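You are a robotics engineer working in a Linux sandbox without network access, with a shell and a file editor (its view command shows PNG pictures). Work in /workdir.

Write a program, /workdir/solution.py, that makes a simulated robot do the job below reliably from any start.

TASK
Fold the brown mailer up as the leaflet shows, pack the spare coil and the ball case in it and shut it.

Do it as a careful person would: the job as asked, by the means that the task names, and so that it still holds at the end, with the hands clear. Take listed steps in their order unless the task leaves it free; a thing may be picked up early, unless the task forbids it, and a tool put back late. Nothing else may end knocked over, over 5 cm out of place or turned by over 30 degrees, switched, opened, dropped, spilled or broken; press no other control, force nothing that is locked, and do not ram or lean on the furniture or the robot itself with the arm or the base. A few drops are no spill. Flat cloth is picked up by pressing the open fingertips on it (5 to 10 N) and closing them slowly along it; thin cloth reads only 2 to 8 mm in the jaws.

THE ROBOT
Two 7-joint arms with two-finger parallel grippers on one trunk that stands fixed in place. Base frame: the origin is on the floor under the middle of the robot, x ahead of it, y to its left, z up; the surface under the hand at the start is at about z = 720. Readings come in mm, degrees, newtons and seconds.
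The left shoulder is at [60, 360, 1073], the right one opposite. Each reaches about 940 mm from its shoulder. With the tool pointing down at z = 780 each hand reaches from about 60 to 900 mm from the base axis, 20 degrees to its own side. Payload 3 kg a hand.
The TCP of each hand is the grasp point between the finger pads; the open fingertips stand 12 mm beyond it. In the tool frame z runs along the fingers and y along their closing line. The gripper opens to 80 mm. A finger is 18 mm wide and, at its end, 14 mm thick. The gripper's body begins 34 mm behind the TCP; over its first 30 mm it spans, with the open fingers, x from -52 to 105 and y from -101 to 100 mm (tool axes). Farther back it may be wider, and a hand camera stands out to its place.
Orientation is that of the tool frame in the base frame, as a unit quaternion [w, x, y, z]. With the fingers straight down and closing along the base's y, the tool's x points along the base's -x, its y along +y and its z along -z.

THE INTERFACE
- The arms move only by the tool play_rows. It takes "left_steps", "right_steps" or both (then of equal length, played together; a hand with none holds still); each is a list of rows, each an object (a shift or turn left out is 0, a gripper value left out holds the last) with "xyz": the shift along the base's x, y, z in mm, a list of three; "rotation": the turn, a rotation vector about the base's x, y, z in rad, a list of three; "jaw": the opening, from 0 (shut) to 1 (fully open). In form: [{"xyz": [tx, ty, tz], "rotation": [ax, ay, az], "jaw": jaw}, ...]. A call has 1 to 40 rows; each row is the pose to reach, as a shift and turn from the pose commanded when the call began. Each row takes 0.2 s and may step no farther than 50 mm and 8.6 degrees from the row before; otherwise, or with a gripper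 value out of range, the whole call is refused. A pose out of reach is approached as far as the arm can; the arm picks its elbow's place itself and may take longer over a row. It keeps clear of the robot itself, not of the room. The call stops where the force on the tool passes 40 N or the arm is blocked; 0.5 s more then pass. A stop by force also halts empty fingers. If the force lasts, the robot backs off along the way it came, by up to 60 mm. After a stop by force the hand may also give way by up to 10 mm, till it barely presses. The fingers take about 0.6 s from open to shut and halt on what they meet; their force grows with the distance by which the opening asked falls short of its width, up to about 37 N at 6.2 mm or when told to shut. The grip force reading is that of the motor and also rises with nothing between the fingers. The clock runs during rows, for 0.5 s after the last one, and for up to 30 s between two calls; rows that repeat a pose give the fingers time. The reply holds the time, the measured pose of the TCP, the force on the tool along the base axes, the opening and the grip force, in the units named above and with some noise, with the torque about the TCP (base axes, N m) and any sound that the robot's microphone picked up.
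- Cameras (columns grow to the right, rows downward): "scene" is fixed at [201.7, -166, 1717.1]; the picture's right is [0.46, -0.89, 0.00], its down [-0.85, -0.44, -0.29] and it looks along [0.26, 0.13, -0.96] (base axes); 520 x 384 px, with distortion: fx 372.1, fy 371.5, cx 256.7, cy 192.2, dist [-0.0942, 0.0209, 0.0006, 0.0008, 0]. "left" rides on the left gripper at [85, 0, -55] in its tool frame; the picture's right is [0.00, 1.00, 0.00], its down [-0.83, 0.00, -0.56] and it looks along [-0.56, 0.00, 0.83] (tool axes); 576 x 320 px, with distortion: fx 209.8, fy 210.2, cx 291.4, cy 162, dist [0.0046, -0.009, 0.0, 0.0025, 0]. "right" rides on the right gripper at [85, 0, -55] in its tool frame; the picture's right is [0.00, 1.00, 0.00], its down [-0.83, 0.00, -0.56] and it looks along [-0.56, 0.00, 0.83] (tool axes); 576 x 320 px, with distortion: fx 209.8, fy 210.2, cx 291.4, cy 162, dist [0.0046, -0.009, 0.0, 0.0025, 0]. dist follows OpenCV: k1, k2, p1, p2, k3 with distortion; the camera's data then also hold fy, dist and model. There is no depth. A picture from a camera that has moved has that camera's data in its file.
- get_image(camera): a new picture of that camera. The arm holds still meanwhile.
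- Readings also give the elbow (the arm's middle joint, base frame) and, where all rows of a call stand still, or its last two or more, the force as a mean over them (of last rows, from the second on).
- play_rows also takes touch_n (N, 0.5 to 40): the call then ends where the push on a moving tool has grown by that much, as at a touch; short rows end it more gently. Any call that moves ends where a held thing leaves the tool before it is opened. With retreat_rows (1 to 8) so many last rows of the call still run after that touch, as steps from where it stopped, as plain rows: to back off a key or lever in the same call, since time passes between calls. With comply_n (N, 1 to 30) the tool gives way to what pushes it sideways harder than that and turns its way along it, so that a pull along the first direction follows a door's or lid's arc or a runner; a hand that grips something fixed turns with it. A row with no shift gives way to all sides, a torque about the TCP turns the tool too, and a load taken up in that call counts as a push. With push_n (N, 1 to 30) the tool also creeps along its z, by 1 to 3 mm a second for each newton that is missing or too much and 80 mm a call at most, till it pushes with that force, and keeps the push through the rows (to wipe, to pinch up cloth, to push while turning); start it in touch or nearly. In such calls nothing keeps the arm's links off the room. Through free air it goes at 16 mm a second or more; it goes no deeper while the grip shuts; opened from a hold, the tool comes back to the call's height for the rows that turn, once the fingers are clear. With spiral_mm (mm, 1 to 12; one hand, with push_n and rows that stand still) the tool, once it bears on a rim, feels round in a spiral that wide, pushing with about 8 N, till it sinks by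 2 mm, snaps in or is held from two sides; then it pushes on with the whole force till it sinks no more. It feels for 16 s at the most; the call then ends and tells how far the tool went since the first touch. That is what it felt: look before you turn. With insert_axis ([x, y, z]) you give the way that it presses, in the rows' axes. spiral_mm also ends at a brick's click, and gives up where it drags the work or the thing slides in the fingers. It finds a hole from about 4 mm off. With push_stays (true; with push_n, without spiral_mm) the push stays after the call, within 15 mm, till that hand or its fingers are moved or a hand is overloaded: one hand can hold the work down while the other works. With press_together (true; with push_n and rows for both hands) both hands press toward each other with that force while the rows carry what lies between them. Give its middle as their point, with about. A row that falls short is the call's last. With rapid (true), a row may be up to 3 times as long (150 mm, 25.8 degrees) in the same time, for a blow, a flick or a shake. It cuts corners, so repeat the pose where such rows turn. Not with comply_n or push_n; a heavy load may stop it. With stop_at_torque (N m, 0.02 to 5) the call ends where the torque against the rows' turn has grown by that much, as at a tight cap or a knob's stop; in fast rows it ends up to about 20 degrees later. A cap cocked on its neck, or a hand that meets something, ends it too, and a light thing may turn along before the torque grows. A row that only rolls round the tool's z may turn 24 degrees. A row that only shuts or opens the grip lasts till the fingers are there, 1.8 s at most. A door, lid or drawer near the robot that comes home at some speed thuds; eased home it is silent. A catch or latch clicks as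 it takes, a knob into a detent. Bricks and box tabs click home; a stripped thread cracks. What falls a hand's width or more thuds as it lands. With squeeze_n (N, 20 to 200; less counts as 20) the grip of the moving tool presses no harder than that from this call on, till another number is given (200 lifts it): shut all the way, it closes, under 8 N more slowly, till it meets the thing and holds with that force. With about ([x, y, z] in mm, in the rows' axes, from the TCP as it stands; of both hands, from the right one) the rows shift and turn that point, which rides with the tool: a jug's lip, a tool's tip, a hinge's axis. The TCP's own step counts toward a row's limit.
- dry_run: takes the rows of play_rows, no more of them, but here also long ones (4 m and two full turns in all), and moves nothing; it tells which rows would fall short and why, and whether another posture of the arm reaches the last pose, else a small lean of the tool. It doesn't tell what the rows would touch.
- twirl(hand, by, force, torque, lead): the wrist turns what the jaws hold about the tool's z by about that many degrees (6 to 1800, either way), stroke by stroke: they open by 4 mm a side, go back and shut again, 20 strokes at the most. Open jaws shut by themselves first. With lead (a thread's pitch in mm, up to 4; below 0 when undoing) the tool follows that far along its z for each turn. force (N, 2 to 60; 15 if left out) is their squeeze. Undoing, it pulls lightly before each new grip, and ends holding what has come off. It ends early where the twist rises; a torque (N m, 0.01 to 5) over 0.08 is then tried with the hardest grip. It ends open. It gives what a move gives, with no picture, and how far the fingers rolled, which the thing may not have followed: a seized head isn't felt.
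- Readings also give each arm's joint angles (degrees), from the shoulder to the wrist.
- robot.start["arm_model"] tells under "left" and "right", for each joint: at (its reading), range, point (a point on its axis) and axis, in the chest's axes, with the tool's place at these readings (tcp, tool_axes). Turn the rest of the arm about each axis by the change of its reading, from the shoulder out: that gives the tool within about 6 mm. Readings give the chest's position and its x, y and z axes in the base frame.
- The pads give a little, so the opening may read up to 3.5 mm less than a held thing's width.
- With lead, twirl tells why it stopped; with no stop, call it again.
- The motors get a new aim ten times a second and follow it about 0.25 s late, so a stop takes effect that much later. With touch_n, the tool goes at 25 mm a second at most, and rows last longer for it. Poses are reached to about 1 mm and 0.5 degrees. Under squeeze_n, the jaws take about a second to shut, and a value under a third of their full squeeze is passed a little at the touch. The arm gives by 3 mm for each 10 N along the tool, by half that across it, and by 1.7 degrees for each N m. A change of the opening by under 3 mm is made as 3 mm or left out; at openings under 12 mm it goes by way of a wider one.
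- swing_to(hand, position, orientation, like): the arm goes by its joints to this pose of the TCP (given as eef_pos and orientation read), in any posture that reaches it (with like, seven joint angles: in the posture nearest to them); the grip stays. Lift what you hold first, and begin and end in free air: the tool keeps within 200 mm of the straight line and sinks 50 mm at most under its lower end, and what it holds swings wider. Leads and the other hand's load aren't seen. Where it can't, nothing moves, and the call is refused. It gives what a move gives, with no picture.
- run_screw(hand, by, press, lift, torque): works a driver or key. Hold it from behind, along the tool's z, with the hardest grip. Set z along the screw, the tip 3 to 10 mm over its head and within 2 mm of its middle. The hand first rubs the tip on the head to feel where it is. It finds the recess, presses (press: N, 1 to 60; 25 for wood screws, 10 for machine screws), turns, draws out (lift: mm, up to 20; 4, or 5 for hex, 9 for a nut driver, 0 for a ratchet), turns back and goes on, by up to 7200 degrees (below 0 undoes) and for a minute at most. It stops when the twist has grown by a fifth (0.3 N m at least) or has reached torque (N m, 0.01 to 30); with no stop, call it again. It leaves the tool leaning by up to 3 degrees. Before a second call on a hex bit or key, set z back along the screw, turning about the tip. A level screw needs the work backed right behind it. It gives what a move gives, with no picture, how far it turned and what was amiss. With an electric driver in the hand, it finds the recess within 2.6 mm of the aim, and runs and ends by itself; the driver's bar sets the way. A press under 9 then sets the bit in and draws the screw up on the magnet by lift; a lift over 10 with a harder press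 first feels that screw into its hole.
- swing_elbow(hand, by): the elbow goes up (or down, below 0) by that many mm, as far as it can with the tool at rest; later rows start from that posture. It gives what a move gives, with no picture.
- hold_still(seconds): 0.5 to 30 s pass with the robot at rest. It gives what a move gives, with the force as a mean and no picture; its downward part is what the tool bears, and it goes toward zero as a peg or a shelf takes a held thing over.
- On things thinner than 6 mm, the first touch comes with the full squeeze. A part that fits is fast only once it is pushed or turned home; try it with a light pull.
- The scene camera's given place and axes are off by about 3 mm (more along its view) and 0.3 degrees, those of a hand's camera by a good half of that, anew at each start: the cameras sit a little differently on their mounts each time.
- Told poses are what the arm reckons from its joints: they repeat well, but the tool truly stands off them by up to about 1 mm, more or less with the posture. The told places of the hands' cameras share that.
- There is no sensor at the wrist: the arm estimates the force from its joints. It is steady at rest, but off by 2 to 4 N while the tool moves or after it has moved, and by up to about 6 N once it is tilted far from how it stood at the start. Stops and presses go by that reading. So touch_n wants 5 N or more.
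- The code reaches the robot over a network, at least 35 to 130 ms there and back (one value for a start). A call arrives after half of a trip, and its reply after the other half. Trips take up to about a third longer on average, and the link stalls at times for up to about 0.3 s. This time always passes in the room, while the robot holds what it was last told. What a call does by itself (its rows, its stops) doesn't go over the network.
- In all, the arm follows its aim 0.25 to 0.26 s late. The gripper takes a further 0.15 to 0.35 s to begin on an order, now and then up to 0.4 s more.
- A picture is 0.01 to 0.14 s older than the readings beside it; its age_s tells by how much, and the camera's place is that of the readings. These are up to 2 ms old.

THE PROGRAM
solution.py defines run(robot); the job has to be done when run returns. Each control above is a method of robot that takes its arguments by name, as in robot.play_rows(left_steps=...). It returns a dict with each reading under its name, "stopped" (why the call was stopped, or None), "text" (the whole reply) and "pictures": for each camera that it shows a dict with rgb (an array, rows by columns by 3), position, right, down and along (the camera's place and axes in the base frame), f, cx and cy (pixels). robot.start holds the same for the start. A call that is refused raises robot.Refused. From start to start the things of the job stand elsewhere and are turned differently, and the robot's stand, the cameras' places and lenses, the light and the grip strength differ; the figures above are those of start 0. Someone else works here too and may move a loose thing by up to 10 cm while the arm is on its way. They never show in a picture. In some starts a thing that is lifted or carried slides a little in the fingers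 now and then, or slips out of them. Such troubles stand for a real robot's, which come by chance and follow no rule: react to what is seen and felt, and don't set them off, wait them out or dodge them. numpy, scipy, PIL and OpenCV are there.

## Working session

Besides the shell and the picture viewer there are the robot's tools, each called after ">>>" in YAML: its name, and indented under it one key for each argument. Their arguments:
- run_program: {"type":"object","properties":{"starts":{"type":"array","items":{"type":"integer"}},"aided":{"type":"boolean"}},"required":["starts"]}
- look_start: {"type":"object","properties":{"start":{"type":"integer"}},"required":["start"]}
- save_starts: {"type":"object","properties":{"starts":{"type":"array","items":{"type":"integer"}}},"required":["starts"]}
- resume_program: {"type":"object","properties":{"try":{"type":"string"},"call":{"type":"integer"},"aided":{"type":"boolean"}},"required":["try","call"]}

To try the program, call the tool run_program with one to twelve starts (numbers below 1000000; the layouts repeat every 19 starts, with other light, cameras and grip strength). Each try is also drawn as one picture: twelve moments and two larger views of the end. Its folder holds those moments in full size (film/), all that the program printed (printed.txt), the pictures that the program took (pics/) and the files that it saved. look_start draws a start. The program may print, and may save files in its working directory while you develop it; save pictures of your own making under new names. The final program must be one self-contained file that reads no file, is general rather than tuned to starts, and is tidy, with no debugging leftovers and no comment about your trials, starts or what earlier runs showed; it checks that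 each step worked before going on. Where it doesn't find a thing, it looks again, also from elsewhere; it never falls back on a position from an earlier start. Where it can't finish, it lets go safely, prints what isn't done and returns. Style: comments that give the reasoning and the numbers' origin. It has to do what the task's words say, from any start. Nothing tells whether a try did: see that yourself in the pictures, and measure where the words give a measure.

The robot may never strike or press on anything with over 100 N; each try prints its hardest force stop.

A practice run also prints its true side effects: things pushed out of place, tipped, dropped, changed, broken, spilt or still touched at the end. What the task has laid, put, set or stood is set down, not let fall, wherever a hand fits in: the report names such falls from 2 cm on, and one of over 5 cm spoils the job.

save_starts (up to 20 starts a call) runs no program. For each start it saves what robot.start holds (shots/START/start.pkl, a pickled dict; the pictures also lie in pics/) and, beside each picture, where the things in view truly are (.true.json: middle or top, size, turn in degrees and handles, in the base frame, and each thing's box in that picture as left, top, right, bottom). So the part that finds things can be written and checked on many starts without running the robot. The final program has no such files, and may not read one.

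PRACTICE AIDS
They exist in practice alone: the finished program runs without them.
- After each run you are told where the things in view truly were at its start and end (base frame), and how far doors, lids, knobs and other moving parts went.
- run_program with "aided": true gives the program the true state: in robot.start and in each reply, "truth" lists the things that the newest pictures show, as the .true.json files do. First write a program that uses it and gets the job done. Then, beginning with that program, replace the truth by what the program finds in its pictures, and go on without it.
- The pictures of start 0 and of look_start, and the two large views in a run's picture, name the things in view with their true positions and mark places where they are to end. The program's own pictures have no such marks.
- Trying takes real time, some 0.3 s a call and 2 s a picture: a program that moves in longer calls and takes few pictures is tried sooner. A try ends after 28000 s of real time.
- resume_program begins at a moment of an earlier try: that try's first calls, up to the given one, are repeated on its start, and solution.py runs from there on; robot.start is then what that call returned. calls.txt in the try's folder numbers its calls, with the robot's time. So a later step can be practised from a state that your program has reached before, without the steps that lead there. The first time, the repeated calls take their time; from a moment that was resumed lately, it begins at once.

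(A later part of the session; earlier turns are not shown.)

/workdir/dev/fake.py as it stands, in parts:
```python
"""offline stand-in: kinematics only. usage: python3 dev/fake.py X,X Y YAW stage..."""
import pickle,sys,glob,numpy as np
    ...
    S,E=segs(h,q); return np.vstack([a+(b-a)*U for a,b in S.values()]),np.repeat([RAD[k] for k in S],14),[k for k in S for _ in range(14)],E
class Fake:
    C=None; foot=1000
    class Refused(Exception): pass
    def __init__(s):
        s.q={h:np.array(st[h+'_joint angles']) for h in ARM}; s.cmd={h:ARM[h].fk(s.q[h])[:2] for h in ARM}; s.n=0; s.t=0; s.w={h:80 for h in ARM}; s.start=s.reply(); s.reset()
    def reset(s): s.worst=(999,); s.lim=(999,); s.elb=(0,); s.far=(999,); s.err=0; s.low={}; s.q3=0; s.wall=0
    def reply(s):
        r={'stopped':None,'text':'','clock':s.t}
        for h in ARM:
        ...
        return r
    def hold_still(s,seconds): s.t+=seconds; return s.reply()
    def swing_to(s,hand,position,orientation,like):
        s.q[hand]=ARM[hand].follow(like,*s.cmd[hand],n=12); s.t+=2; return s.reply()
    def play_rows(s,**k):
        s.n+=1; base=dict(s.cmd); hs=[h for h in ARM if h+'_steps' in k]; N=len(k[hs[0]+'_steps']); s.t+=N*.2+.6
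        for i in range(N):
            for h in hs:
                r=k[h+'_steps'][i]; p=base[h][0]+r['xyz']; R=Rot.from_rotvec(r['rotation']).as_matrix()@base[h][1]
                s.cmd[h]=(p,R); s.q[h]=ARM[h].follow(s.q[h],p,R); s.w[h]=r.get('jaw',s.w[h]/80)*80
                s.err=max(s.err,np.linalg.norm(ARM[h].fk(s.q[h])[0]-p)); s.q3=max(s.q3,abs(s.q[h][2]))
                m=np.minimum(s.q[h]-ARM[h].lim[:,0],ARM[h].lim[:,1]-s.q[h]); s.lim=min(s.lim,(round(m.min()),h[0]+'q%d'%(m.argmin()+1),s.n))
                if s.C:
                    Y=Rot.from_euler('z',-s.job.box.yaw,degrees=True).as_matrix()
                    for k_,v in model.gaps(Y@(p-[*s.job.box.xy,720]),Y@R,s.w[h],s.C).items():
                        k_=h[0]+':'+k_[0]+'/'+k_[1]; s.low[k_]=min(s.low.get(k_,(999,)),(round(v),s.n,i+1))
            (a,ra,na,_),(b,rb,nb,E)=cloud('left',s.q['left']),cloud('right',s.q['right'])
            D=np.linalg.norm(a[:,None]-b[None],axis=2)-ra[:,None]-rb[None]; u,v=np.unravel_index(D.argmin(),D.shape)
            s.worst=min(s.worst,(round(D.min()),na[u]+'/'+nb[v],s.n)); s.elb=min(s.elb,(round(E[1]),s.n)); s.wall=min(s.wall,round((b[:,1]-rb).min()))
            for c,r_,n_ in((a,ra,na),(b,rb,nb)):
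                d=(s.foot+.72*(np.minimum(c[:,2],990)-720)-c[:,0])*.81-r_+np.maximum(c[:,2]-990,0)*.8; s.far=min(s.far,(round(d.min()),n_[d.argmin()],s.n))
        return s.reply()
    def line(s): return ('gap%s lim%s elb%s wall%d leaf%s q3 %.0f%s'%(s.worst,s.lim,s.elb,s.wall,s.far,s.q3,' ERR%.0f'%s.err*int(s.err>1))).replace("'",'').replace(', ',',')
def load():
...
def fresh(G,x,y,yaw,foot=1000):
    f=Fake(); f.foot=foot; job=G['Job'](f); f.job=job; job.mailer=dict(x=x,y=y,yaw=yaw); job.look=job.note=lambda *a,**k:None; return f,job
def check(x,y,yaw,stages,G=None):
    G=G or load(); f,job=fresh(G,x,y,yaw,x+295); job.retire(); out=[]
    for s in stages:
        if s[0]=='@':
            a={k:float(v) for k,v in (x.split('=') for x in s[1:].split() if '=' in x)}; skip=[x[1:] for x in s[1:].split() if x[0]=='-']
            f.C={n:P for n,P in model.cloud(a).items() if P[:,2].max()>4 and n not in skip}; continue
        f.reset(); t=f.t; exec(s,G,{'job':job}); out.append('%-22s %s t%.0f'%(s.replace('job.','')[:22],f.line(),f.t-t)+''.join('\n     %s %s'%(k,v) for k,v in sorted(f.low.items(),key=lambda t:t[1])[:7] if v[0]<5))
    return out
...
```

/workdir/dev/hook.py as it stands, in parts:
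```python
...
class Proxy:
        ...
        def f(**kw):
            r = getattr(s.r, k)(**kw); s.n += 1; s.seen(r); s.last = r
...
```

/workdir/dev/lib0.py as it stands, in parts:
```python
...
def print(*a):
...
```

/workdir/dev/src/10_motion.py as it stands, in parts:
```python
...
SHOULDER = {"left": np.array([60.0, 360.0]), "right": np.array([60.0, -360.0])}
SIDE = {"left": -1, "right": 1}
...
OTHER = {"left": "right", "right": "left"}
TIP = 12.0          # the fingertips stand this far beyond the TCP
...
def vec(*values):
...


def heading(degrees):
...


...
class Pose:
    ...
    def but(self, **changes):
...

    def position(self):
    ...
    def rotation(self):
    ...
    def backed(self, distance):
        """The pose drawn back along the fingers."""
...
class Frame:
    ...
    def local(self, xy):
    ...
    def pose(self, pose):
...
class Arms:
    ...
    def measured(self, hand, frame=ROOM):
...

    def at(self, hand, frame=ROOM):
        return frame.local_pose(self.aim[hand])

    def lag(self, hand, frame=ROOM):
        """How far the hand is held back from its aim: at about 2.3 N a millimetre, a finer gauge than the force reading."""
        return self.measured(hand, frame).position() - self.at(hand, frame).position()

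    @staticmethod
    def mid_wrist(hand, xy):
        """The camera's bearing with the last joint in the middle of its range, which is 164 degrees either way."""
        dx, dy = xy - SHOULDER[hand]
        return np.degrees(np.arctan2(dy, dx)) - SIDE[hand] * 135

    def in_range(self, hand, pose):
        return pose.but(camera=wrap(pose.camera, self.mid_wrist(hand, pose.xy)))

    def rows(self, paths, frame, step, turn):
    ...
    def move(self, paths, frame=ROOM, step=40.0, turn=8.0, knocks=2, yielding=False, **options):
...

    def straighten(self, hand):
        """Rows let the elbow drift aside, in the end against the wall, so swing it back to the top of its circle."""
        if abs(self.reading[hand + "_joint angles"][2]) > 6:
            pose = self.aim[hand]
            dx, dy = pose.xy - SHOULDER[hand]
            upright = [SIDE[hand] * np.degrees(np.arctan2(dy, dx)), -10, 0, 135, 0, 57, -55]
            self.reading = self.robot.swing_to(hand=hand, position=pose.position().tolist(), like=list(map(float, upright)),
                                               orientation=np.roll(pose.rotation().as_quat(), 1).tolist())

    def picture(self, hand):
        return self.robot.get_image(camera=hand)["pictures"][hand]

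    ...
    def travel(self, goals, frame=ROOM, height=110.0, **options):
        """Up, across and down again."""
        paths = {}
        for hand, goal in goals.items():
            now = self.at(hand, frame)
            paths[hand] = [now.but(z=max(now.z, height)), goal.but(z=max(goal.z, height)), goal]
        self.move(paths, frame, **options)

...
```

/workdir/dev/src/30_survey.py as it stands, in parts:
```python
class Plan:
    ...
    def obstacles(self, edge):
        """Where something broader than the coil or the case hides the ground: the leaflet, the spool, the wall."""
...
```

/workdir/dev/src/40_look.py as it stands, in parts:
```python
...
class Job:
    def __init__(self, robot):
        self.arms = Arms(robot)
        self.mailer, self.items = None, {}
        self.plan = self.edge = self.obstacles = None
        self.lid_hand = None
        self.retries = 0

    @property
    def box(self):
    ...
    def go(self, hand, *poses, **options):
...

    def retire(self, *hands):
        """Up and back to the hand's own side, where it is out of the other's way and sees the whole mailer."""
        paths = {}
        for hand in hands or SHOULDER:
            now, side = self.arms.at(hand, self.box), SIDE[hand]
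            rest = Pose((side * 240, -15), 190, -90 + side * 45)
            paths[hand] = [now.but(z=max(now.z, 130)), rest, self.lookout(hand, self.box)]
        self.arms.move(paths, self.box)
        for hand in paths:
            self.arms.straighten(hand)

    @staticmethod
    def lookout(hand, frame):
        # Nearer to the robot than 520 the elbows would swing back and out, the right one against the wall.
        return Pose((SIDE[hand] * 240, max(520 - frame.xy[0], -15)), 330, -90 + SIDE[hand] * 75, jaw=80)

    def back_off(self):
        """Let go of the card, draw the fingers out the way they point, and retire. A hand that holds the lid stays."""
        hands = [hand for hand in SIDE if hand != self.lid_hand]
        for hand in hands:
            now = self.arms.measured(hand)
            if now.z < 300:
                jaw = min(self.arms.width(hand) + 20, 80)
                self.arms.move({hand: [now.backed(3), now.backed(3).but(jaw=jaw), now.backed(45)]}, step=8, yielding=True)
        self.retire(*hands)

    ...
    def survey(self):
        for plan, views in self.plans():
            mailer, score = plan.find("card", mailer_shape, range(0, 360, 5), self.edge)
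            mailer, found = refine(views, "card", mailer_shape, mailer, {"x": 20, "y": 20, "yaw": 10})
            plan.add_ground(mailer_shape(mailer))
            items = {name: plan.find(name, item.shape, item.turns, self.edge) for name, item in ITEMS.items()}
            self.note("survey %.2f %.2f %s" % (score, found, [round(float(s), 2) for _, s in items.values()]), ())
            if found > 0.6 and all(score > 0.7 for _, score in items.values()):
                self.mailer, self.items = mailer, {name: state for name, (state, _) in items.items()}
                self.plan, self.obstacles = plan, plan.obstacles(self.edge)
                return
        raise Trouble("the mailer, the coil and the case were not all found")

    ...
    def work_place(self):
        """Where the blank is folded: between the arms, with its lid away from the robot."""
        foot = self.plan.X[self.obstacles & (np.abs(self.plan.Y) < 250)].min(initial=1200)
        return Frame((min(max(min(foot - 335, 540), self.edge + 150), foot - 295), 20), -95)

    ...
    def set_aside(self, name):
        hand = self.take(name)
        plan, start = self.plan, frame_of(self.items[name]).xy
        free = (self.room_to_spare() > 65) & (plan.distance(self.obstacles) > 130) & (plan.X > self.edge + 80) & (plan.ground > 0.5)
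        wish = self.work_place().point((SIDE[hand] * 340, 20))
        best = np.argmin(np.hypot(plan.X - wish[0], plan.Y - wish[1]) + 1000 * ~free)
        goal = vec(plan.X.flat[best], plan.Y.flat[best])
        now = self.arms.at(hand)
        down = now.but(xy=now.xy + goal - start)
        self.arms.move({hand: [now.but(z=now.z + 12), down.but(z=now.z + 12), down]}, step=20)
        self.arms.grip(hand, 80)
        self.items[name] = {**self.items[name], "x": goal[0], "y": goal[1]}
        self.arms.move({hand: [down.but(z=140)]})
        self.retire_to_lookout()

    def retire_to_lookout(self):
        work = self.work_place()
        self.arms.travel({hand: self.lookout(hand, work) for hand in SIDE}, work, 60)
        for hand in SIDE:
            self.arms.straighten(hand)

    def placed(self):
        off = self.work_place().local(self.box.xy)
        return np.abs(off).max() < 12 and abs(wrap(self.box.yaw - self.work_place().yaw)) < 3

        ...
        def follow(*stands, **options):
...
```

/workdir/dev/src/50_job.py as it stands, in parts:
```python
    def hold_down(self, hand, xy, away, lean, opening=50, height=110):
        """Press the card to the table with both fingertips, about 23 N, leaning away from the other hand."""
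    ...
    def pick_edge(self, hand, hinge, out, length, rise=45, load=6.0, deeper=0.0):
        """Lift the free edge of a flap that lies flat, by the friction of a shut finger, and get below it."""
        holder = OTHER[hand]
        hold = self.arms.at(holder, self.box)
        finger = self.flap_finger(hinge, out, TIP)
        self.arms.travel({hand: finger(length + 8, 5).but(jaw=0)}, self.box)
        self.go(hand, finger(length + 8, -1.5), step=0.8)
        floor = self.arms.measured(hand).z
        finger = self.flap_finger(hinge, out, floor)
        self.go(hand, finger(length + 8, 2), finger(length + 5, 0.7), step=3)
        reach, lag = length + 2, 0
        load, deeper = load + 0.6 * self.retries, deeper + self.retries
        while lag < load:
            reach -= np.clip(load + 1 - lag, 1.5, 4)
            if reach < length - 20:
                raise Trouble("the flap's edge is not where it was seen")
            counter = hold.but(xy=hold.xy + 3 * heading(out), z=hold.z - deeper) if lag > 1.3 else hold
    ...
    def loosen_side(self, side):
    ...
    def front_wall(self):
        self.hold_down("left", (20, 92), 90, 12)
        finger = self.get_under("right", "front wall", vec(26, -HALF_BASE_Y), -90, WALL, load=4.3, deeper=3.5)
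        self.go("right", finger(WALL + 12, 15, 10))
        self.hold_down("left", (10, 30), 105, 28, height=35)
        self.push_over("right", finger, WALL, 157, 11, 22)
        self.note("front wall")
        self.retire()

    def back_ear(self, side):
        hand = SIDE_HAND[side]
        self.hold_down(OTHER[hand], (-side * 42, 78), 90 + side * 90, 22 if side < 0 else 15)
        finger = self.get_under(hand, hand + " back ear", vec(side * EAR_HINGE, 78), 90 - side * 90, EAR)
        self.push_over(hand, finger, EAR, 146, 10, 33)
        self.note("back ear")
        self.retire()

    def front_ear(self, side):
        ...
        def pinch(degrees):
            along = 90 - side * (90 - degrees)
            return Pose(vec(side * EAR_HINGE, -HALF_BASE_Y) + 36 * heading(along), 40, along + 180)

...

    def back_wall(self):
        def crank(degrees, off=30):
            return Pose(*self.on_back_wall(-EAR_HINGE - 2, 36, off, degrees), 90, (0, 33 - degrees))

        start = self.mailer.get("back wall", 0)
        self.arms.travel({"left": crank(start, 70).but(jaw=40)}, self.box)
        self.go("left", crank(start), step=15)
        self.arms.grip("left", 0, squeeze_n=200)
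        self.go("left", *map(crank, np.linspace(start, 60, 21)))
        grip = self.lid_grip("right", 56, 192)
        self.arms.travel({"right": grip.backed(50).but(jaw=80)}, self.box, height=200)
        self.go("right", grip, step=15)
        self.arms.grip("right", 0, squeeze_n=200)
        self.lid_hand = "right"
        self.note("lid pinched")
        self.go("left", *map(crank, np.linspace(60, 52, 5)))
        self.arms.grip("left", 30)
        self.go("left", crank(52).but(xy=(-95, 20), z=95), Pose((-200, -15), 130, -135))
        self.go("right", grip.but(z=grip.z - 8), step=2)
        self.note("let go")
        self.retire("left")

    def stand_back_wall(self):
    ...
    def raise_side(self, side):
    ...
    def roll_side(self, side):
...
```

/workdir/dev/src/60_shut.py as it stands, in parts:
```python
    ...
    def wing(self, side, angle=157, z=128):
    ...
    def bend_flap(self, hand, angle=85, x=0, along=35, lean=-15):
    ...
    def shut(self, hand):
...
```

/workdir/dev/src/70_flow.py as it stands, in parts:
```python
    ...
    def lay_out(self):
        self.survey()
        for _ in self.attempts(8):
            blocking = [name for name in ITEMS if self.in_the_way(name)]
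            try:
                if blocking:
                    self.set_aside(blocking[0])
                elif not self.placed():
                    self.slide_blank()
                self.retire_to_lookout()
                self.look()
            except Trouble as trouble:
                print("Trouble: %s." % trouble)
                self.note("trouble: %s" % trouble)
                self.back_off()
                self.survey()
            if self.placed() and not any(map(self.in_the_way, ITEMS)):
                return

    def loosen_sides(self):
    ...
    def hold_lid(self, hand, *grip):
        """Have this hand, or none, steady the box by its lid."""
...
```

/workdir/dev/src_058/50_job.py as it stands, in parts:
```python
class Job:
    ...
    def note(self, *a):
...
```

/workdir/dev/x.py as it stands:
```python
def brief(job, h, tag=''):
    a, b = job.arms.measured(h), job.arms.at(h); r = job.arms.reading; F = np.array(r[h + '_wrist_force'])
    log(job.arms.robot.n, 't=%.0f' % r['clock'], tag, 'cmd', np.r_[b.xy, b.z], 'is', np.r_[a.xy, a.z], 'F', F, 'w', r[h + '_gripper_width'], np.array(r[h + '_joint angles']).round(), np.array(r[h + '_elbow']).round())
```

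```bash
cd /workdir && python3 - <<'E'
p='dev/src/10_motion.py'; s=open(p).read()
a=s.index('        if abs(self.reading[hand + "_joint angles"][2]) > 6:'); b=s.index('    def picture(')
s=s[:a]+'''        joints, pose = list(self.reading[hand + "_joint angles"]), self.aim[hand]
        if abs(joints[2]) > 8:
            dx, dy = pose.xy - SHOULDER[hand]
            joints[0], joints[2] = float(SIDE[hand] * np.degrees(np.arctan2(dy, dx))), 0
            self.reading = self.robot.swing_to(hand=hand, position=pose.position().tolist(), like=joints,
                                               orientation=np.roll(pose.rotation().as_quat(), 1).tolist())

'''+s[b:]
open(p,'w').write(s)
p='dev/src/40_look.py'; s=open(p).read()
s=s.replace("min(max(min(foot - 335, 540), self.edge + 150), foot - 295), 20)","min(max(520, self.edge + 135), foot - 295), 20)")
a=s.index('        paths = {}\n        for hand in hands or SHOULDER'); b=s.index('    @staticmethod\n    def lookout')
s=s[:a]+'''        hands = [hand for hand in hands or SIDE if self.arms.at(hand).z < 300]
        paths = {}
        for hand in hands:
            now, rest = self.arms.at(hand, self.box), Pose((SIDE[hand] * 240, -15), 130, -90 + SIDE[hand] * 45)
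            paths[hand] = [now.but(z=max(now.z, 110)), rest, self.lookout(hand, self.box).but(z=130)]
        self.arms.move(paths, self.box) if paths else None
        for hand in hands:
            self.arms.straighten(hand)
        self.arms.move({hand: [self.lookout(hand, self.box)] for hand in hands}, self.box) if paths else None

'''+s[b:]
open(p,'w').write(s)
p='dev/src/50_job.py'; s=open(p).read()
s=s.replace("36 * heading(along), 40, along + 180)","36 * heading(along), 40, along)")
open(p,'w').write(s)
p='dev/fake.py'; s=open(p).read()
s=s.replace('''        s.q[hand]=ARM[hand].follow(like,*s.cmd[hand],n=12); s.t+=2; return s.reply()''','''        q=s.q[hand]; A=ARM[hand]
        for _ in range(30): q=A.follow(q+np.clip((np.array(like)-q)*.3,-5,5),*s.cmd[hand])
        s.dev=max(s.dev,np.linalg.norm(A.fk((q+s.q[hand])/2)[0]-s.cmd[hand][0])); s.q[hand]=q; s.t+=2; return s.reply()''').replace("s.q3=0;","s.q3=0; s.dev=0;").replace("q3 %.0f%s'%(s.worst,s.lim,s.elb,s.wall,s.far,s.q3,","q3 %.0f dev%.0f%s'%(s.worst,s.lim,s.elb,s.wall,s.far,s.q3,s.dev,")
s=s.replace("        return s.reply()\n    def line","        if V: print('  ',s.n,*[(h[0],s.job.box.local(s.cmd[h][0][:2]).round(),round(s.cmd[h][0][2]-720),s.q[h].round()) for h in hs])\n        return s.reply()\n    def line").replace("class Fake:","import os; V=os.environ.get('V'); np.set_printoptions(precision=0,suppress=True,linewidth=200)\nclass Fake:")
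s=s.replace("print('  ',s.n,*[(h[0],s.job.box.local(s.cmd[h][0][:2]).round(),round(s.cmd[h][0][2]-720),s.q[h].round()) for h in hs])","print('  ',s.n,*['%s %s %.0f %s'%(h[0],s.job.box.local(s.cmd[h][0][:2]),s.cmd[h][0][2]-720,s.q[h]) for h in hs])")
s=s.replace("f,job=fresh(G,x,y,yaw,x+295); job.retire();","f,job=fresh(G,x,y,yaw,x+295); job.work_place=lambda:job.box; job.retire_to_lookout();")
open(p,'w').write(s)
E
V=1 python3 dev/fake.py 385 20 -95  'job.front_wall()' 'job.back_ear(1)' 'job.front_ear(1)' | awk '!/^   [0-9]+ / || 1'
```

```text
base x 385
   1 l [-240.  135.] 330 [ 11.  -8.   2. 131.   0.  57. -67.] r [240. 135.] 330 [ 19. -14.  -2. 137.  -1.  57. -53.]
   2 l [20. 94.] 24 [  24.   40.   15.  115.   -6.   37. -143.]
   3 l [20. 94.] 7 [  25.   42.   15.  114.   -6.   35. -143.]
   4 r [  26. -130.] 17 [ 45.  27.  10. 147. -37.   7.  95.]
   5 r [  26. -130.] 10 [ 46.  29.   8. 147. -38.   6.  96.]
   6 r [  26. -127.] 13 [ 45.  28.   9. 147. -38.   7.  95.]
   7 l [20. 94.] 7 [  25.   42.   15.  114.   -6.   35. -143.] r [  26. -120.] 13 [ 44.  28.   9. 146. -37.   7.  94.]
   8 l [20. 94.] 7 [  25.   42.   15.  114.   -6.   35. -143.] r [  26. -116.] 13 [ 43.  28.  10. 146. -37.   7.  94.]
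   9 r [ 26. -94.] 52 [ 33.  22.  18. 147. -31.  13.  85.]
   10 r [  26. -110.] 35 [ 38.  25.  14. 147. -34.  11.  90.]
   11 l [20. 94.] 7 [  25.   42.   15.  114.   -6.   35. -143.] r [  26. -118.] 38 [ 39.  24.  15. 148. -34.  11.  91.]
   12 r [  26. -130.] 26 [ 67.  25. -10. 147. -54.   6. 117.]
   13 l [ 9. 35.] 26 [  16.   39.   22.  120.    9.   44. -141.]
   14 l [ 9. 35.] 8 [  17.   41.   21.  119.    9.   42. -142.]
   15 r [  26. -113.] 16 [ 66.  28. -11. 145. -55.   5. 116.]
   16 r [ 26. -20.] 28 [ 75.  32. -28. 138. -71.   4. 128.]
   17 r [ 26. -95.] 61 [ 81.  21. -24. 146. -68.  12. 131.]
   18 l [-240.  135.] 130 [  9.  14.   4. 139.  -2.  27. -65.] r [240. 135.] 130 [ 68.  15. -48. 145.  25.  27. -71.]
   19 l [-240.  135.] 330 [  9.  -8.   4. 131.   1.  57. -67.] r [240. 135.] 330 [ 23. -14.  -7. 137.  -2.  57. -52.]
   20 l [-45.  78.] 25 [ 17.  33.  19. 135.  28.   7. -90.]
   21 l [-45.  78.] 7 [ 17.  36.  19. 134.  28.   5. -90.]
   22 r [150.  78.] 17 [ 30.  28.  -0. 143.   1.   8. -56.]
   23 r [150.  78.] 10 [ 30.  30.  -0. 143.   1.   8. -56.]
   24 r [148.  78.] 13 [ 31.  29.  -0. 143.   1.   8. -55.]
   25 l [-45.  78.] 7 [ 17.  36.  19. 134.  28.   5. -90.] r [140.  78.] 13 [ 31.  30.  -0. 142.   1.   9. -55.]
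   26 l [-45.  78.] 7 [ 17.  36.  19. 134.  28.   5. -90.] r [136.  78.] 13 [ 32.  30.  -0. 141.   1.   9. -54.]
   27 r [117.  78.] 44 [ 34.  25.  -1. 141.   1.  14. -53.]
   28 r [131.  78.] 30 [ 32.  27.  -0. 142.   1.  11. -54.]
   29 l [-45.  78.] 7 [ 17.  36.  19. 134.  28.   5. -90.] r [139.  78.] 34 [ 32.  26.  -0. 143.   1.  11. -55.]
   30 r [133.  78.] 16 [ 12.  31.  17. 144.   7.   1. -66.]
   31 r [69. 78.] 25 [-18.  49.  44. 142.   2. -12. -76.]
   32 r [122.  78.] 46 [-31.  45.  49. 149.  -1.  -9. -78.]
   33 l [-240.  135.] 130 [ 16.  14.  -2. 139.   1.  27. -68.] r [240. 135.] 130 [-113.  -15.  133.  145.   24.   27.  -71.]
   34 l [-240.  135.] 330 [ 16.  -8.  -3. 131.  -0.  57. -66.] r [240. 135.] 330 [-44. -26.  57. 136.  25.  61. -73.]
   35 l [-143.   25.] 25 [  20.   26.   13.  145.   69.    8. -132.]
   36 l [-143.   25.] 7 [  18.   30.   15.  143.   73.    6. -137.]
   37 r [121. -57.] 40 [-95. -23. 153. 153.  60.  12. -99.]
   38 r [120. -43.] 40 [-96. -24. 152. 152.  59.  13. -99.]
   39 r [120. -43.] 40 [-96. -24. 152. 152.  59.  13. -99.]
   40 r [ 57. -29.] 40 [-116.  -24.  169.  146.   23.   11. -194.]
   41 r [ 89. -17.] 40 [-108.  -24.  161.  147.   40.   12. -154.]
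   42 r [ 89. -17.] 40 [-108.  -24.  161.  147.   40.   12. -154.]
   43 r [ 89. -17.] 110 [ -93.  -12.  142.  152.   21.   20. -140.]
   44 l [-240.  135.] 130 [ 21.  14.  -8. 139.   4.  27. -70.] r [240. 135.] 130 [-105.  -18.  126.  144.   31.   29.  -76.]
   45 l [-240.  135.] 330 [ 22.  -8.  -9. 131.  -1.  57. -66.] r [240. 135.] 330 [-46. -27.  58. 136.  26.  62. -74.]
front_wall()           gap(-14,hub/cam,4) lim(-14,rq7,16) elb(-382,18) wall-409 leaf(90,cam,3) q3 55 dev11 t65
back_ear(1)            gap(24,hub/hub,27) lim(5,rq4,33) elb(-454,33) wall-491 leaf(120,palm,21) q3 138 dev3 t51
front_ear(1)           gap(35,hub/palm,43) lim(-5,rq3,40) elb(-397,44) wall-427 leaf(135,palm,44) q3 169 dev2 t36
```

```bash
cd /workdir && python3 - <<'E'
p='dev/src/10_motion.py'; s=open(p).read()
a=s.index('    def straighten('); b=s.index('    def picture(')
s=s[:a]+'''    def swing(self, hand, pose):
        """Go to a high pose by the joints, ending with the elbow up. Rows alone let it drift aside, in the end into the wall."""
        dx, dy = pose.xy - SHOULDER[hand]
        upright = vec(SIDE[hand] * np.degrees(np.arctan2(dy, dx)), -10, 0, 135, 0, 57, -60)
        self.reading = self.robot.swing_to(hand=hand, position=pose.position().tolist(), like=upright.tolist(),
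                                           orientation=np.roll(pose.rotation().as_quat(), 1).tolist())
        self.aim[hand] = self.measured(hand) if self.reading["stopped"] else self.in_range(hand, pose.but(jaw=None))

'''+s[b:]
open(p,'w').write(s)
p='dev/src/40_look.py'; s=open(p).read()
a=s.index('    def retire(self'); b=s.index('    def back_off(')
s=s[:a]+'''    def retire(self, *hands):
        """Up and back to the hand's own side, where it is out of the other's way and sees the whole mailer."""
        frame = self.box if self.laid_out else self.work_place()
        for hand in hands or SIDE:
            now, side = self.arms.at(hand, frame), SIDE[hand]
            # Nearer to the robot than 520 the elbows would lean back and out, the right one against the wall.
            lookout = Pose((side * 240, max(520 - frame.xy[0], -15)), 330, -90 + side * 75)
            if now.z < 300:
                round_the_lid = [Pose((side * 240, -15), 160, -90 + side * 45)] * (self.mailer.get("back wall", 0) > 20)
                self.arms.move({hand: [now.but(z=max(now.z, 130))] + round_the_lid}, frame)
            if np.linalg.norm(self.arms.at(hand, frame).position() - lookout.position()) > 30:
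                self.arms.swing(hand, frame.pose(lookout))
        self.arms.move({hand: [self.arms.at(hand).but(jaw=80)] for hand in hands or SIDE})

'''+s[b:]
a=s.index('    def retire_to_lookout('); b=s.index('    def placed(')
s=s[:a]+s[b:]
s=s.replace("        self.retire_to_lookout()\n","").replace("        self.retries = 0\n","        self.laid_out, self.retries = False, 0\n")
open(p,'w').write(s)
p='dev/src/70_flow.py'; s=open(p).read()
s=s.replace("retire_to_lookout","retire").replace('''ITEMS)):
                return''','''ITEMS)):
                self.laid_out = True
                return''')
open(p,'w').write(s)
p='dev/src/50_job.py'; s=open(p).read()
s=s.replace('''        self.hold_down("left", (20, 92), 90, 12)
''','''        self.go("right", Pose((60, -120), 110, -90, jaw=0))
        self.hold_down("left", (20, 92), 90, 12)
''')
s=s.replace('''        self.note("lid pinched")
''','''        self.note("lid pinched")
        self.shift_box(list(SIDE), min(max(525, self.edge + 115), self.foot - 200))
''').replace("grip.backed(50).but(jaw=80)","grip.backed(40).but(jaw=80)")
s=s.replace('''    def back_wall(self):''','''    def shift_box(self, hands, x):
        """Draw the mailer along by the hands that hold it."""
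        shift = vec(x, 20) - self.box.xy
        self.arms.move({hand: [self.arms.at(hand).but(xy=self.arms.at(hand).xy + shift)] for hand in hands}, step=8)
        self.mailer.update(x=x, y=20)

    def back_wall(self):''')
open(p,'w').write(s)
p='dev/src/40_look.py'; s=open(p).read()
s=s.replace('''        foot = self.plan.X[self.obstacles & (np.abs(self.plan.Y) < 250)].min(initial=1200)
        return Frame((min(max(520, self.edge + 135), foot - 295), 20), -95)''','''        return Frame((min(max(520, self.edge + 135), self.foot - 295), 20 if self.edge < 400 else -15), -95)''')
s=s.replace('''                self.plan, self.obstacles = plan, plan.obstacles(self.edge)
''','''                self.plan, self.obstacles = plan, plan.obstacles(self.edge)
                self.foot = plan.X[self.obstacles & (np.abs(plan.Y) < 200)].min(initial=1200)
''').replace("self.plan = self.edge = self.obstacles = None","self.plan = self.edge = self.foot = self.obstacles = None")
open(p,'w').write(s)
p='dev/fake.py'; s=open(p).read()
a=s.index("    def swing_to("); b=s.index("    def play_rows(")
s=s[:a]+'''    def swing_to(s,hand,position,orientation,like):
        s.n+=1; A=ARM[hand]; s.cmd[hand]=(np.array(position),Rot.from_quat(np.roll(orientation,-1)).as_matrix()); q0=s.q[hand]; q1=A.follow(like,*s.cmd[hand],n=12)
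        for u in np.linspace(0,1,15):
            s.q[hand]=q0+(q1-q0)*u; s.audit(); s.dev=max(s.dev,A.fk(q0)[0][2]-A.fk(s.q[hand])[0][2])
        s.t+=2; return s.reply()
'''+s[b:]
s=s.replace("            (a,ra,na,_),(b,rb,nb,E)=","            s.audit()\n        if V: print('  ',s.n,*['%s %s %.0f %s'%(h[0],s.job.box.local(s.cmd[h][0][:2]),s.cmd[h][0][2]-720,s.q[h]) for h in hs])\n        return s.reply()\n    def audit(s):\n            (a,ra,na,_),(b,rb,nb,E)=")
a=s.index("        if V: print",s.index("def audit")); b=s.index("    def line(")
s=s[:a]+s[b:]
s=s.replace("f,job=fresh(G,x,y,yaw,x+295); job.work_place=lambda:job.box; job.retire_to_lookout();","f,job=fresh(G,x,y,yaw,x+295); job.laid_out=True; job.edge=250 if x<530 else 450; job.retire();").replace("f.foot=foot; job=G['Job'](f);","job=G['Job'](f); f.foot=job.foot=foot;")
open(p,'w').write(s)
E
cat > dev/all.sh <<'E'
python3 dev/fake.py $1 $2 -95 'job.loosen_side(-1)' 'job.loosen_side(1)' 'job.front_wall()' 'job.back_ear(-1)' 'job.back_ear(1)' 'job.front_ear(-1)' 'job.front_ear(1)' 'job.mailer["back wall"]=0;job.back_wall()' 'job.mailer["back wall"]=90;job.mailer["x"]-=25;job.stand_back_wall()' 'job.raise_side(-1)' 'job.roll_side(-1)' 'job.hold_lid("left")' 'job.raise_side(1)' 'job.roll_side(1)' 'job.hold_lid("right",30,198)' 'job.wing(-1)' 'job.hold_lid("left",30,198)' 'job.wing(1)' 'job.hold_lid(None)' 'job.bend_flap("left")' 'job.shut("left")' | sed 's/dev0 //'
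E
sh dev/all.sh 385 20; sh dev/all.sh 585 -15 | head -11
```

```text
base x 385
loosen_side(-1)        gap(84,hub/hub,12) lim(11,lq4,7) elb(-359,5) wall-397 leaf(174,palm,8) q3 17 t34
loosen_side(1)         gap(84,hub/hub,27) lim(7,rq4,22) elb(-359,20) wall-397 leaf(184,palm,21) q3 21 t34
front_wall()           gap(-3,hub/hub,50) lim(-17,rq7,50) elb(-359,55) wall-397 leaf(90,cam,37) q3 33 t64
back_ear(-1)           gap(24,hub/hub,64) lim(26,lq4,70) elb(-359,57) wall-397 leaf(117,palm,60) q3 68 dev26 t52
back_ear(1)            gap(31,hub/hub,82) lim(21,rq4,90) elb(-466,90) wall-507 leaf(120,palm,76) q3 66 dev36 t52
front_ear(-1)          gap(28,palm/hub,103) lim(9,lq4,95) elb(-359,93) wall-397 leaf(178,palm,94) q3 43 t34
front_ear(1)           gap(34,hub/palm,115) lim(12,rq4,109) elb(-359,107) wall-397 leaf(156,palm,108) q3 43 t34
mailer["back wall"]=0; gap(103,cam/fing,129) lim(10,lq6,124) elb(-359,121) wall-397 leaf(24,palm,132) q3 37 t30
mailer["back wall"]=90 gap(107,hub/cam,141) lim(20,lq4,143) elb(-290,140) wall-317 leaf(24,palm,136) q3 10 t25
raise_side(-1)         gap(12,l7/cam,149) lim(22,lq4,146) elb(-289,146) wall-301 leaf(183,cam,146) q3 40 t26
roll_side(-1)          gap(10,hub/palm,157) lim(20,lq4,171) elb(-289,153) wall-301 leaf(175,fing,159) q3 64 t80
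hold_lid("left")       gap(176,hub/hub,174) lim(15,rq4,177) elb(-358,178) wall-395 leaf(181,palm,183) q3 10 t14
raise_side(1)          gap(13,palm/l7,187) lim(18,rq4,184) elb(-358,184) wall-395 leaf(181,palm,184) q3 40 t26
roll_side(1)           gap(47,palm/hub,191) lim(16,rq4,209) elb(-408,209) wall-446 leaf(181,palm,191) q3 73 t80
hold_lid("right",30,19 gap(159,hub/hub,219) lim(20,lq4,215) elb(-358,212) wall-395 leaf(181,palm,212) q3 4 t14
wing(-1)               gap(35,palm/palm,224) lim(19,lq4,227) elb(-277,222) wall-289 leaf(137,palm,222) q3 12 t32
hold_lid("left",30,198 gap(160,hub/hub,230) lim(15,rq4,233) elb(-358,234) wall-395 leaf(186,palm,239) q3 5 t14
wing(1)                gap(35,palm/palm,242) lim(8,rq5,242) elb(-367,240) wall-470 leaf(173,palm,240) q3 17 t32
hold_lid(None)         gap(186,hub/hub,248) lim(20,lq4,251) elb(-358,248) wall-395 leaf(186,palm,248) q3 5 t8
bend_flap("left")      gap(64,hub/hub,254) lim(19,lq4,262) elb(-358,254) wall-395 leaf(199,palm,257) q3 25 t30
shut("left")           gap(93,hub/cam,267) lim(20,lq4,276) elb(-358,266) wall-395 leaf(118,palm,267) q3 39 t29
base x 585
loosen_side(-1)        gap(65,hub/hub,12) lim(44,rq4,5) elb(-350,5) wall-392 leaf(174,palm,8) q3 10 t34
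loosen_side(1)         gap(67,hub/hub,27) lim(39,rq4,22) elb(-350,20) wall-392 leaf(184,palm,21) q3 10 t34
front_wall()           gap(-15,plate/l7,43) lim(26,lq2,37) elb(-350,55) wall-392 leaf(90,cam,37) q3 33 t64
back_ear(-1)           gap(16,hub/hub,64) lim(43,lq2,68) elb(-350,57) wall-392 leaf(117,palm,60) q3 34 t52
back_ear(1)            gap(15,hub/hub,82) lim(44,rq4,77) elb(-410,87) wall-468 leaf(120,palm,76) q3 41 t52
front_ear(-1)          gap(55,palm/hub,102) lim(30,lq7,98) elb(-350,93) wall-392 leaf(178,palm,94) q3 28 t34
front_ear(1)           gap(58,hub/palm,115) lim(38,rq4,109) elb(-350,107) wall-392 leaf(156,palm,108) q3 28 t34
mailer["back wall"]=0; gap(28,cam/hub,134) lim(-85,lq4,131) elb(-350,121) wall-392 leaf(77,cam,124) q3 26 ERR71 t29
mailer["back wall"]=90 gap(114,hub/cam,141) lim(36,lq4,143) elb(-300,138) wall-347 leaf(117,palm,136) q3 18 t25
raise_side(-1)         gap(12,l7/cam,149) lim(36,lq4,146) elb(-297,146) wall-320 leaf(276,cam,146) q3 29 t26
```

```bash
cd /workdir && V=1 python3 dev/fake.py 585 -15 -95 'job.back_wall()' | tail -14; python3 dev/fake.py 430,521 20 -95 'job.front_wall()' 'job.back_ear(1)'; V=1 python3 dev/fake.py 385 20 -95  'job.back_ear(1)' | tail -16
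```

```text
   6 l [-87.  88.] 31 [  24.  110.   10.  -22.   -1.  123. -161.]
   7 l [-87.  88.] 31 [  17.   71.   10.   50.   -0.   91. -161.]
   8 l [-87.  44.] 48 [  31.  144.    1.  -64.  -12.   75. -155.]
   9 r [ 73. 177.] 187 [  5.  62.   8.  51.  38.  88. -72.]
   10 r [ 48. 160.] 161 [  7.  61.   9.  58.  39.  83. -73.]
   11 r [ 48. 160.] 161 [  7.  61.   9.  58.  39.  83. -73.]
   12 l [-120.   21.] 48 [  29.  150.    2.  -72.  -11.   76. -157.] r [ 15. 137.] 161 [  9.  57.   9.  64.  40.  78. -73.]
   13 l [-87.  51.] 48 [  29.  144.    3.  -67.   -9.   85. -160.]
   14 l [-87.  51.] 48 [  29.  144.    3.  -67.   -9.   85. -160.]
   15 l [-200.  -15.] 130 [ 35. 134.  26. -78. -21. 120. -44.]
   16 r [ 48. 160.] 153 [  9.  58.   9.  64.  40.  78. -73.]
   17 l [-200.  -15.] 130 [ 35. 134.  26. -78. -21. 120. -44.]
   19 l [-240.  -15.] 330 [ 12.  -3.  -1. 126.  -0.  58. -69.]
back_wall()            gap(28,cam/hub,18) lim(-85,lq4,15) elb(-350,5) wall-392 leaf(77,cam,8) q3 26 dev0 ERR71 t29
base x 430
front_wall()           gap(11,cam/cam,20) lim(-5,rq7,20) elb(-358,25) wall-396 leaf(90,cam,7) q3 30 dev0 t64
back_ear(1)            gap(26,hub/hub,34) lim(27,rq6,38) elb(-453,42) wall-496 leaf(120,palm,28) q3 63 dev24 t52
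base x 521
front_wall()           gap(-3,plate/l7,13) lim(25,rq7,20) elb(-357,25) wall-394 leaf(90,cam,7) q3 32 dev0 t64
back_ear(1)            gap(18,hub/hub,34) lim(37,rq4,29) elb(-415,42) wall-464 leaf(120,palm,28) q3 50 dev1 t52
   6 l [-45.  78.] 7 [ 20.  36.  17. 134.  34.   5. -95.]
   7 r [151.  78.] 17 [ 26.  28.   2. 143.  -8.   9. -49.]
   8 r [151.  78.] 10 [ 26.  30.   2. 143.  -8.   8. -49.]
   9 r [148.  78.] 13 [ 26.  29.   2. 142.  -8.   8. -49.]
   10 l [-45.  78.] 7 [ 20.  36.  17. 134.  34.   5. -95.] r [140.  78.] 13 [ 27.  30.   2. 142.  -8.   9. -48.]
   11 l [-45.  78.] 7 [ 20.  36.  17. 134.  34.   5. -95.] r [136.  78.] 13 [ 27.  30.   2. 141.  -8.   9. -48.]
   12 r [117.  78.] 44 [ 28.  25.   4. 141.  -7.  14. -47.]
   13 r [131.  78.] 30 [ 27.  27.   3. 142.  -7.  11. -48.]
   14 l [-45.  78.] 7 [ 20.  36.  17. 134.  34.   5. -95.] r [139.  78.] 34 [ 26.  26.   3. 143.  -7.  11. -49.]
   15 r [133.  78.] 16 [ 10.  32.  17. 144.  -3.   1. -58.]
   16 r [69. 78.] 25 [-18.  49.  42. 142.  -7. -12. -67.]
   17 r [122.  78.] 46 [-31.  45.  46. 149. -11.  -9. -70.]
   18 l [-45.  78.] 130 [ 24.  15.  12. 140.  29.  20. -86.]
   20 r [122.  78.] 130 [-48.  35.  66. 153. -10.   1. -64.]
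   22 l [-240.  135.] 330 [ 14.  -8.  -1. 131.  -0.  57. -67.] r [240. 135.] 330 [ 16. -14.   0. 137.   0.  57. -54.]
back_ear(1)            gap(31,hub/hub,12) lim(21,rq4,20) elb(-466,20) wall-507 leaf(120,palm,6) q3 66 dev36 t52
```

```bash
cd /workdir && for y in 0 15 30; do python3 dev/fake.py 560,575 $y -95 'job.back_wall()' | grep -v base | cut -c20-; done; V=1 python3 dev/fake.py 570 15 -95 'job.back_wall()' | sed -n '5,11p'
```

```text
    gap(103,cam/fing,13) lim(24,lq6,12) elb(-353,5) wall-393 leaf(71,cam,6) q3 24 dev0 t28
    gap(103,cam/fing,13) lim(24,lq2,6) elb(-350,5) wall-390 leaf(71,cam,6) q3 23 dev0 t28
    gap(103,cam/fing,13) lim(24,lq6,8) elb(-351,5) wall-389 leaf(71,cam,6) q3 24 dev0 t28
    gap(103,cam/fing,13) lim(24,lq6,12) elb(-348,5) wall-386 leaf(71,cam,6) q3 23 dev0 t28
    gap(103,cam/fing,13) lim(23,lq6,8) elb(-349,5) wall-386 leaf(71,cam,6) q3 24 dev0 t28
    gap(103,cam/fing,13) lim(24,lq6,8) elb(-345,5) wall-383 leaf(71,cam,6) q3 23 dev0 t28
   6 l [-87.  88.] 31 [  14.   71.   14.   52.   -4.   90. -162.]
   7 l [-87.  88.] 31 [  14.   71.   14.   52.   -4.   90. -162.]
   8 l [-87.  44.] 48 [  45.   42.  -22.  122.  -26.   -8. -128.]
   9 r [ 73. 177.] 187 [  8.  59.   7.  58.  40.  84. -72.]
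   10 r [ 48. 160.] 161 [ 10.  58.   8.  62.  41.  80. -73.]
   11 r [ 48. 160.] 161 [ 10.  58.   8.  62.  41.  80. -73.]
   12 l [-92.  39.] 48 [  45.   42.  -23.  124.  -26.   -9. -128.] r [ 43. 154.] 161 [ 10.  57.   8.  64.  41.  79. -73.]
```

```bash
cd /workdir && python3 - <<'E'
p='dev/src/10_motion.py'; s=open(p).read()
s=s.replace('''    def swing(self, hand, pose):
        """Go to a high pose by the joints, ending with the elbow up. Rows alone let it drift aside, in the end into the wall."""
        dx, dy = pose.xy - SHOULDER[hand]
        upright = vec(SIDE[hand] * np.degrees(np.arctan2(dy, dx)), -10, 0, 135, 0, 57, -60)
''','''    def swing(self, hand, pose, inward=0):
        """Go to a pose by the joints, ending with the elbow up, or so many degrees inward of that.

        Rows alone let the elbow drift aside, in the end into the wall.
        """
        pose = self.in_range(hand, pose.but(jaw=None))
        dx, dy = pose.xy - SHOULDER[hand]
        pitch = (330 - pose.z) / 7  # the upper arm and the wrist pitch by a degree for each 7 mm lower
        roll = -45 - SIDE[hand] * (pose.camera - self.mid_wrist(hand, pose.xy))
        upright = vec(SIDE[hand] * np.degrees(np.arctan2(dy, dx)) + inward, pitch - 10, -inward, 137, 0, 57 - pitch, roll)
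''').replace("else self.in_range(hand, pose.but(jaw=None))","else pose")
open(p,'w').write(s)
p='dev/src/40_look.py'; s=open(p).read()
s=s.replace("self.edge + 135), self.foot - 295), 20 if self.edge < 400 else -15)","self.edge + 122), self.foot - 295), 20)")
open(p,'w').write(s)
p='dev/src/50_job.py'; s=open(p).read()
s=s.replace('''        self.go("right", Pose((60, -120), 110, -90, jaw=0))
''','''        self.arms.swing("right", self.box.pose(Pose((40, -130), 130, -90)), FW)
''').replace('''        self.hold_down(OTHER[hand], (-side * 42, 78),''','''        self.arms.swing(hand, self.box.pose(Pose((side * 160, 78), 130, 90 - side * 90)), BE)
        self.hold_down(OTHER[hand], (-side * 42, 78),''').replace("floor = self.arms.measured(hand).z\n","floor = max(self.arms.measured(hand).z, TIP + 0.2)\n")
open(p,'w').write(s)
E
for v in "0 20" "-25 40" "-50 60"; do set -- $v; echo $v; python3 dev/fake.py 385,450,572 20 -95 "FW=$1;BE=$2;globals().update(FW=FW,BE=BE);job.front_wall()" 'job.back_ear(-1)' 'job.back_ear(1)' | grep -v base | cut -c20-; done
```

```text
0 20
).u gap(11,cam/cam,20) lim(18,rq4,8) elb(-360,25) wall-397 leaf(90,cam,7) q3 71 dev200 t63
    gap(-8,hub/hub,35) lim(28,lq4,30) elb(-359,27) wall-397 leaf(117,palm,31) q3 55 dev200 t53
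    gap(-5,hub/hub,54) lim(21,rq6,58) elb(-437,59) wall-470 leaf(120,palm,48) q3 70 dev200 t53
).u gap(8,plate/l7,13) lim(24,rq4,8) elb(-359,5) wall-396 leaf(90,cam,7) q3 60 dev200 t63
    gap(-15,hub/hub,35) lim(35,rq4,28) elb(-359,27) wall-396 leaf(117,palm,31) q3 34 dev200 t53
    gap(-5,hub/hub,54) lim(32,rq6,58) elb(-401,59) wall-439 leaf(120,palm,48) q3 53 dev200 t53
).u gap(-13,plate/l7,13) lim(34,lq2,7) elb(-348,5) wall-386 leaf(90,cam,7) q3 37 dev200 t63
    gap(-5,hub/hub,35) lim(44,rq4,28) elb(-348,27) wall-386 leaf(117,palm,31) q3 18 dev200 t53
    gap(-6,hub/hub,54) lim(44,rq4,64) elb(-348,46) wall-386 leaf(120,palm,48) q3 25 dev200 t53
-25 40
s() gap(11,cam/cam,20) lim(-7,rq7,20) elb(-359,5) wall-397 leaf(90,cam,7) q3 37 dev200 t63
    gap(-30,hub/hub,35) lim(28,lq4,30) elb(-359,27) wall-397 leaf(117,palm,31) q3 32 dev200 t53
    gap(-27,hub/hub,54) lim(26,rq4,49) elb(-359,46) wall-397 leaf(120,palm,48) q3 37 dev200 t53
s() gap(8,plate/l7,13) lim(6,rq7,20) elb(-359,5) wall-396 leaf(90,cam,7) q3 35 dev200 t63
    gap(-32,hub/hub,35) lim(35,rq4,28) elb(-359,27) wall-396 leaf(117,palm,31) q3 28 dev200 t53
    gap(-23,hub/hub,54) lim(37,rq4,49) elb(-359,46) wall-396 leaf(120,palm,48) q3 29 dev200 t53
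s() gap(-13,plate/l7,13) lim(27,rq7,20) elb(-348,5) wall-386 leaf(90,cam,7) q3 23 dev200 t63
    gap(-16,hub/hub,35) lim(44,rq4,28) elb(-348,27) wall-386 leaf(117,palm,31) q3 24 dev200 t53
    gap(-19,hub/hub,54) lim(44,rq4,64) elb(-348,46) wall-386 leaf(120,palm,48) q3 25 dev200 t53
-50 60
s() gap(-8,hub/hub,20) lim(-20,rq7,20) elb(-359,5) wall-397 leaf(90,cam,7) q3 49 dev200 t63
    gap(-45,hub/hub,35) lim(29,lq4,30) elb(-359,27) wall-397 leaf(117,palm,31) q3 44 dev200 t53
    gap(-43,hub/hub,54) lim(26,rq4,49) elb(-360,46) wall-397 leaf(120,palm,48) q3 46 dev200 t53
s() gap(8,plate/l7,13) lim(-10,rq7,20) elb(-359,5) wall-396 leaf(90,cam,7) q3 42 dev200 t63
    gap(-41,hub/hub,35) lim(35,rq4,28) elb(-359,27) wall-396 leaf(117,palm,31) q3 35 dev200 t53
    gap(-33,hub/hub,54) lim(37,rq4,64) elb(-359,46) wall-396 leaf(120,palm,48) q3 37 dev200 t53
s() gap(-13,plate/l7,13) lim(12,rq7,20) elb(-348,5) wall-386 leaf(90,cam,7) q3 32 dev200 t63
    gap(-15,hub/hub,35) lim(44,rq4,28) elb(-348,27) wall-386 leaf(117,palm,31) q3 24 dev200 t53
    gap(-20,hub/hub,54) lim(44,rq4,64) elb(-348,46) wall-386 leaf(120,palm,48) q3 25 dev200 t53
```

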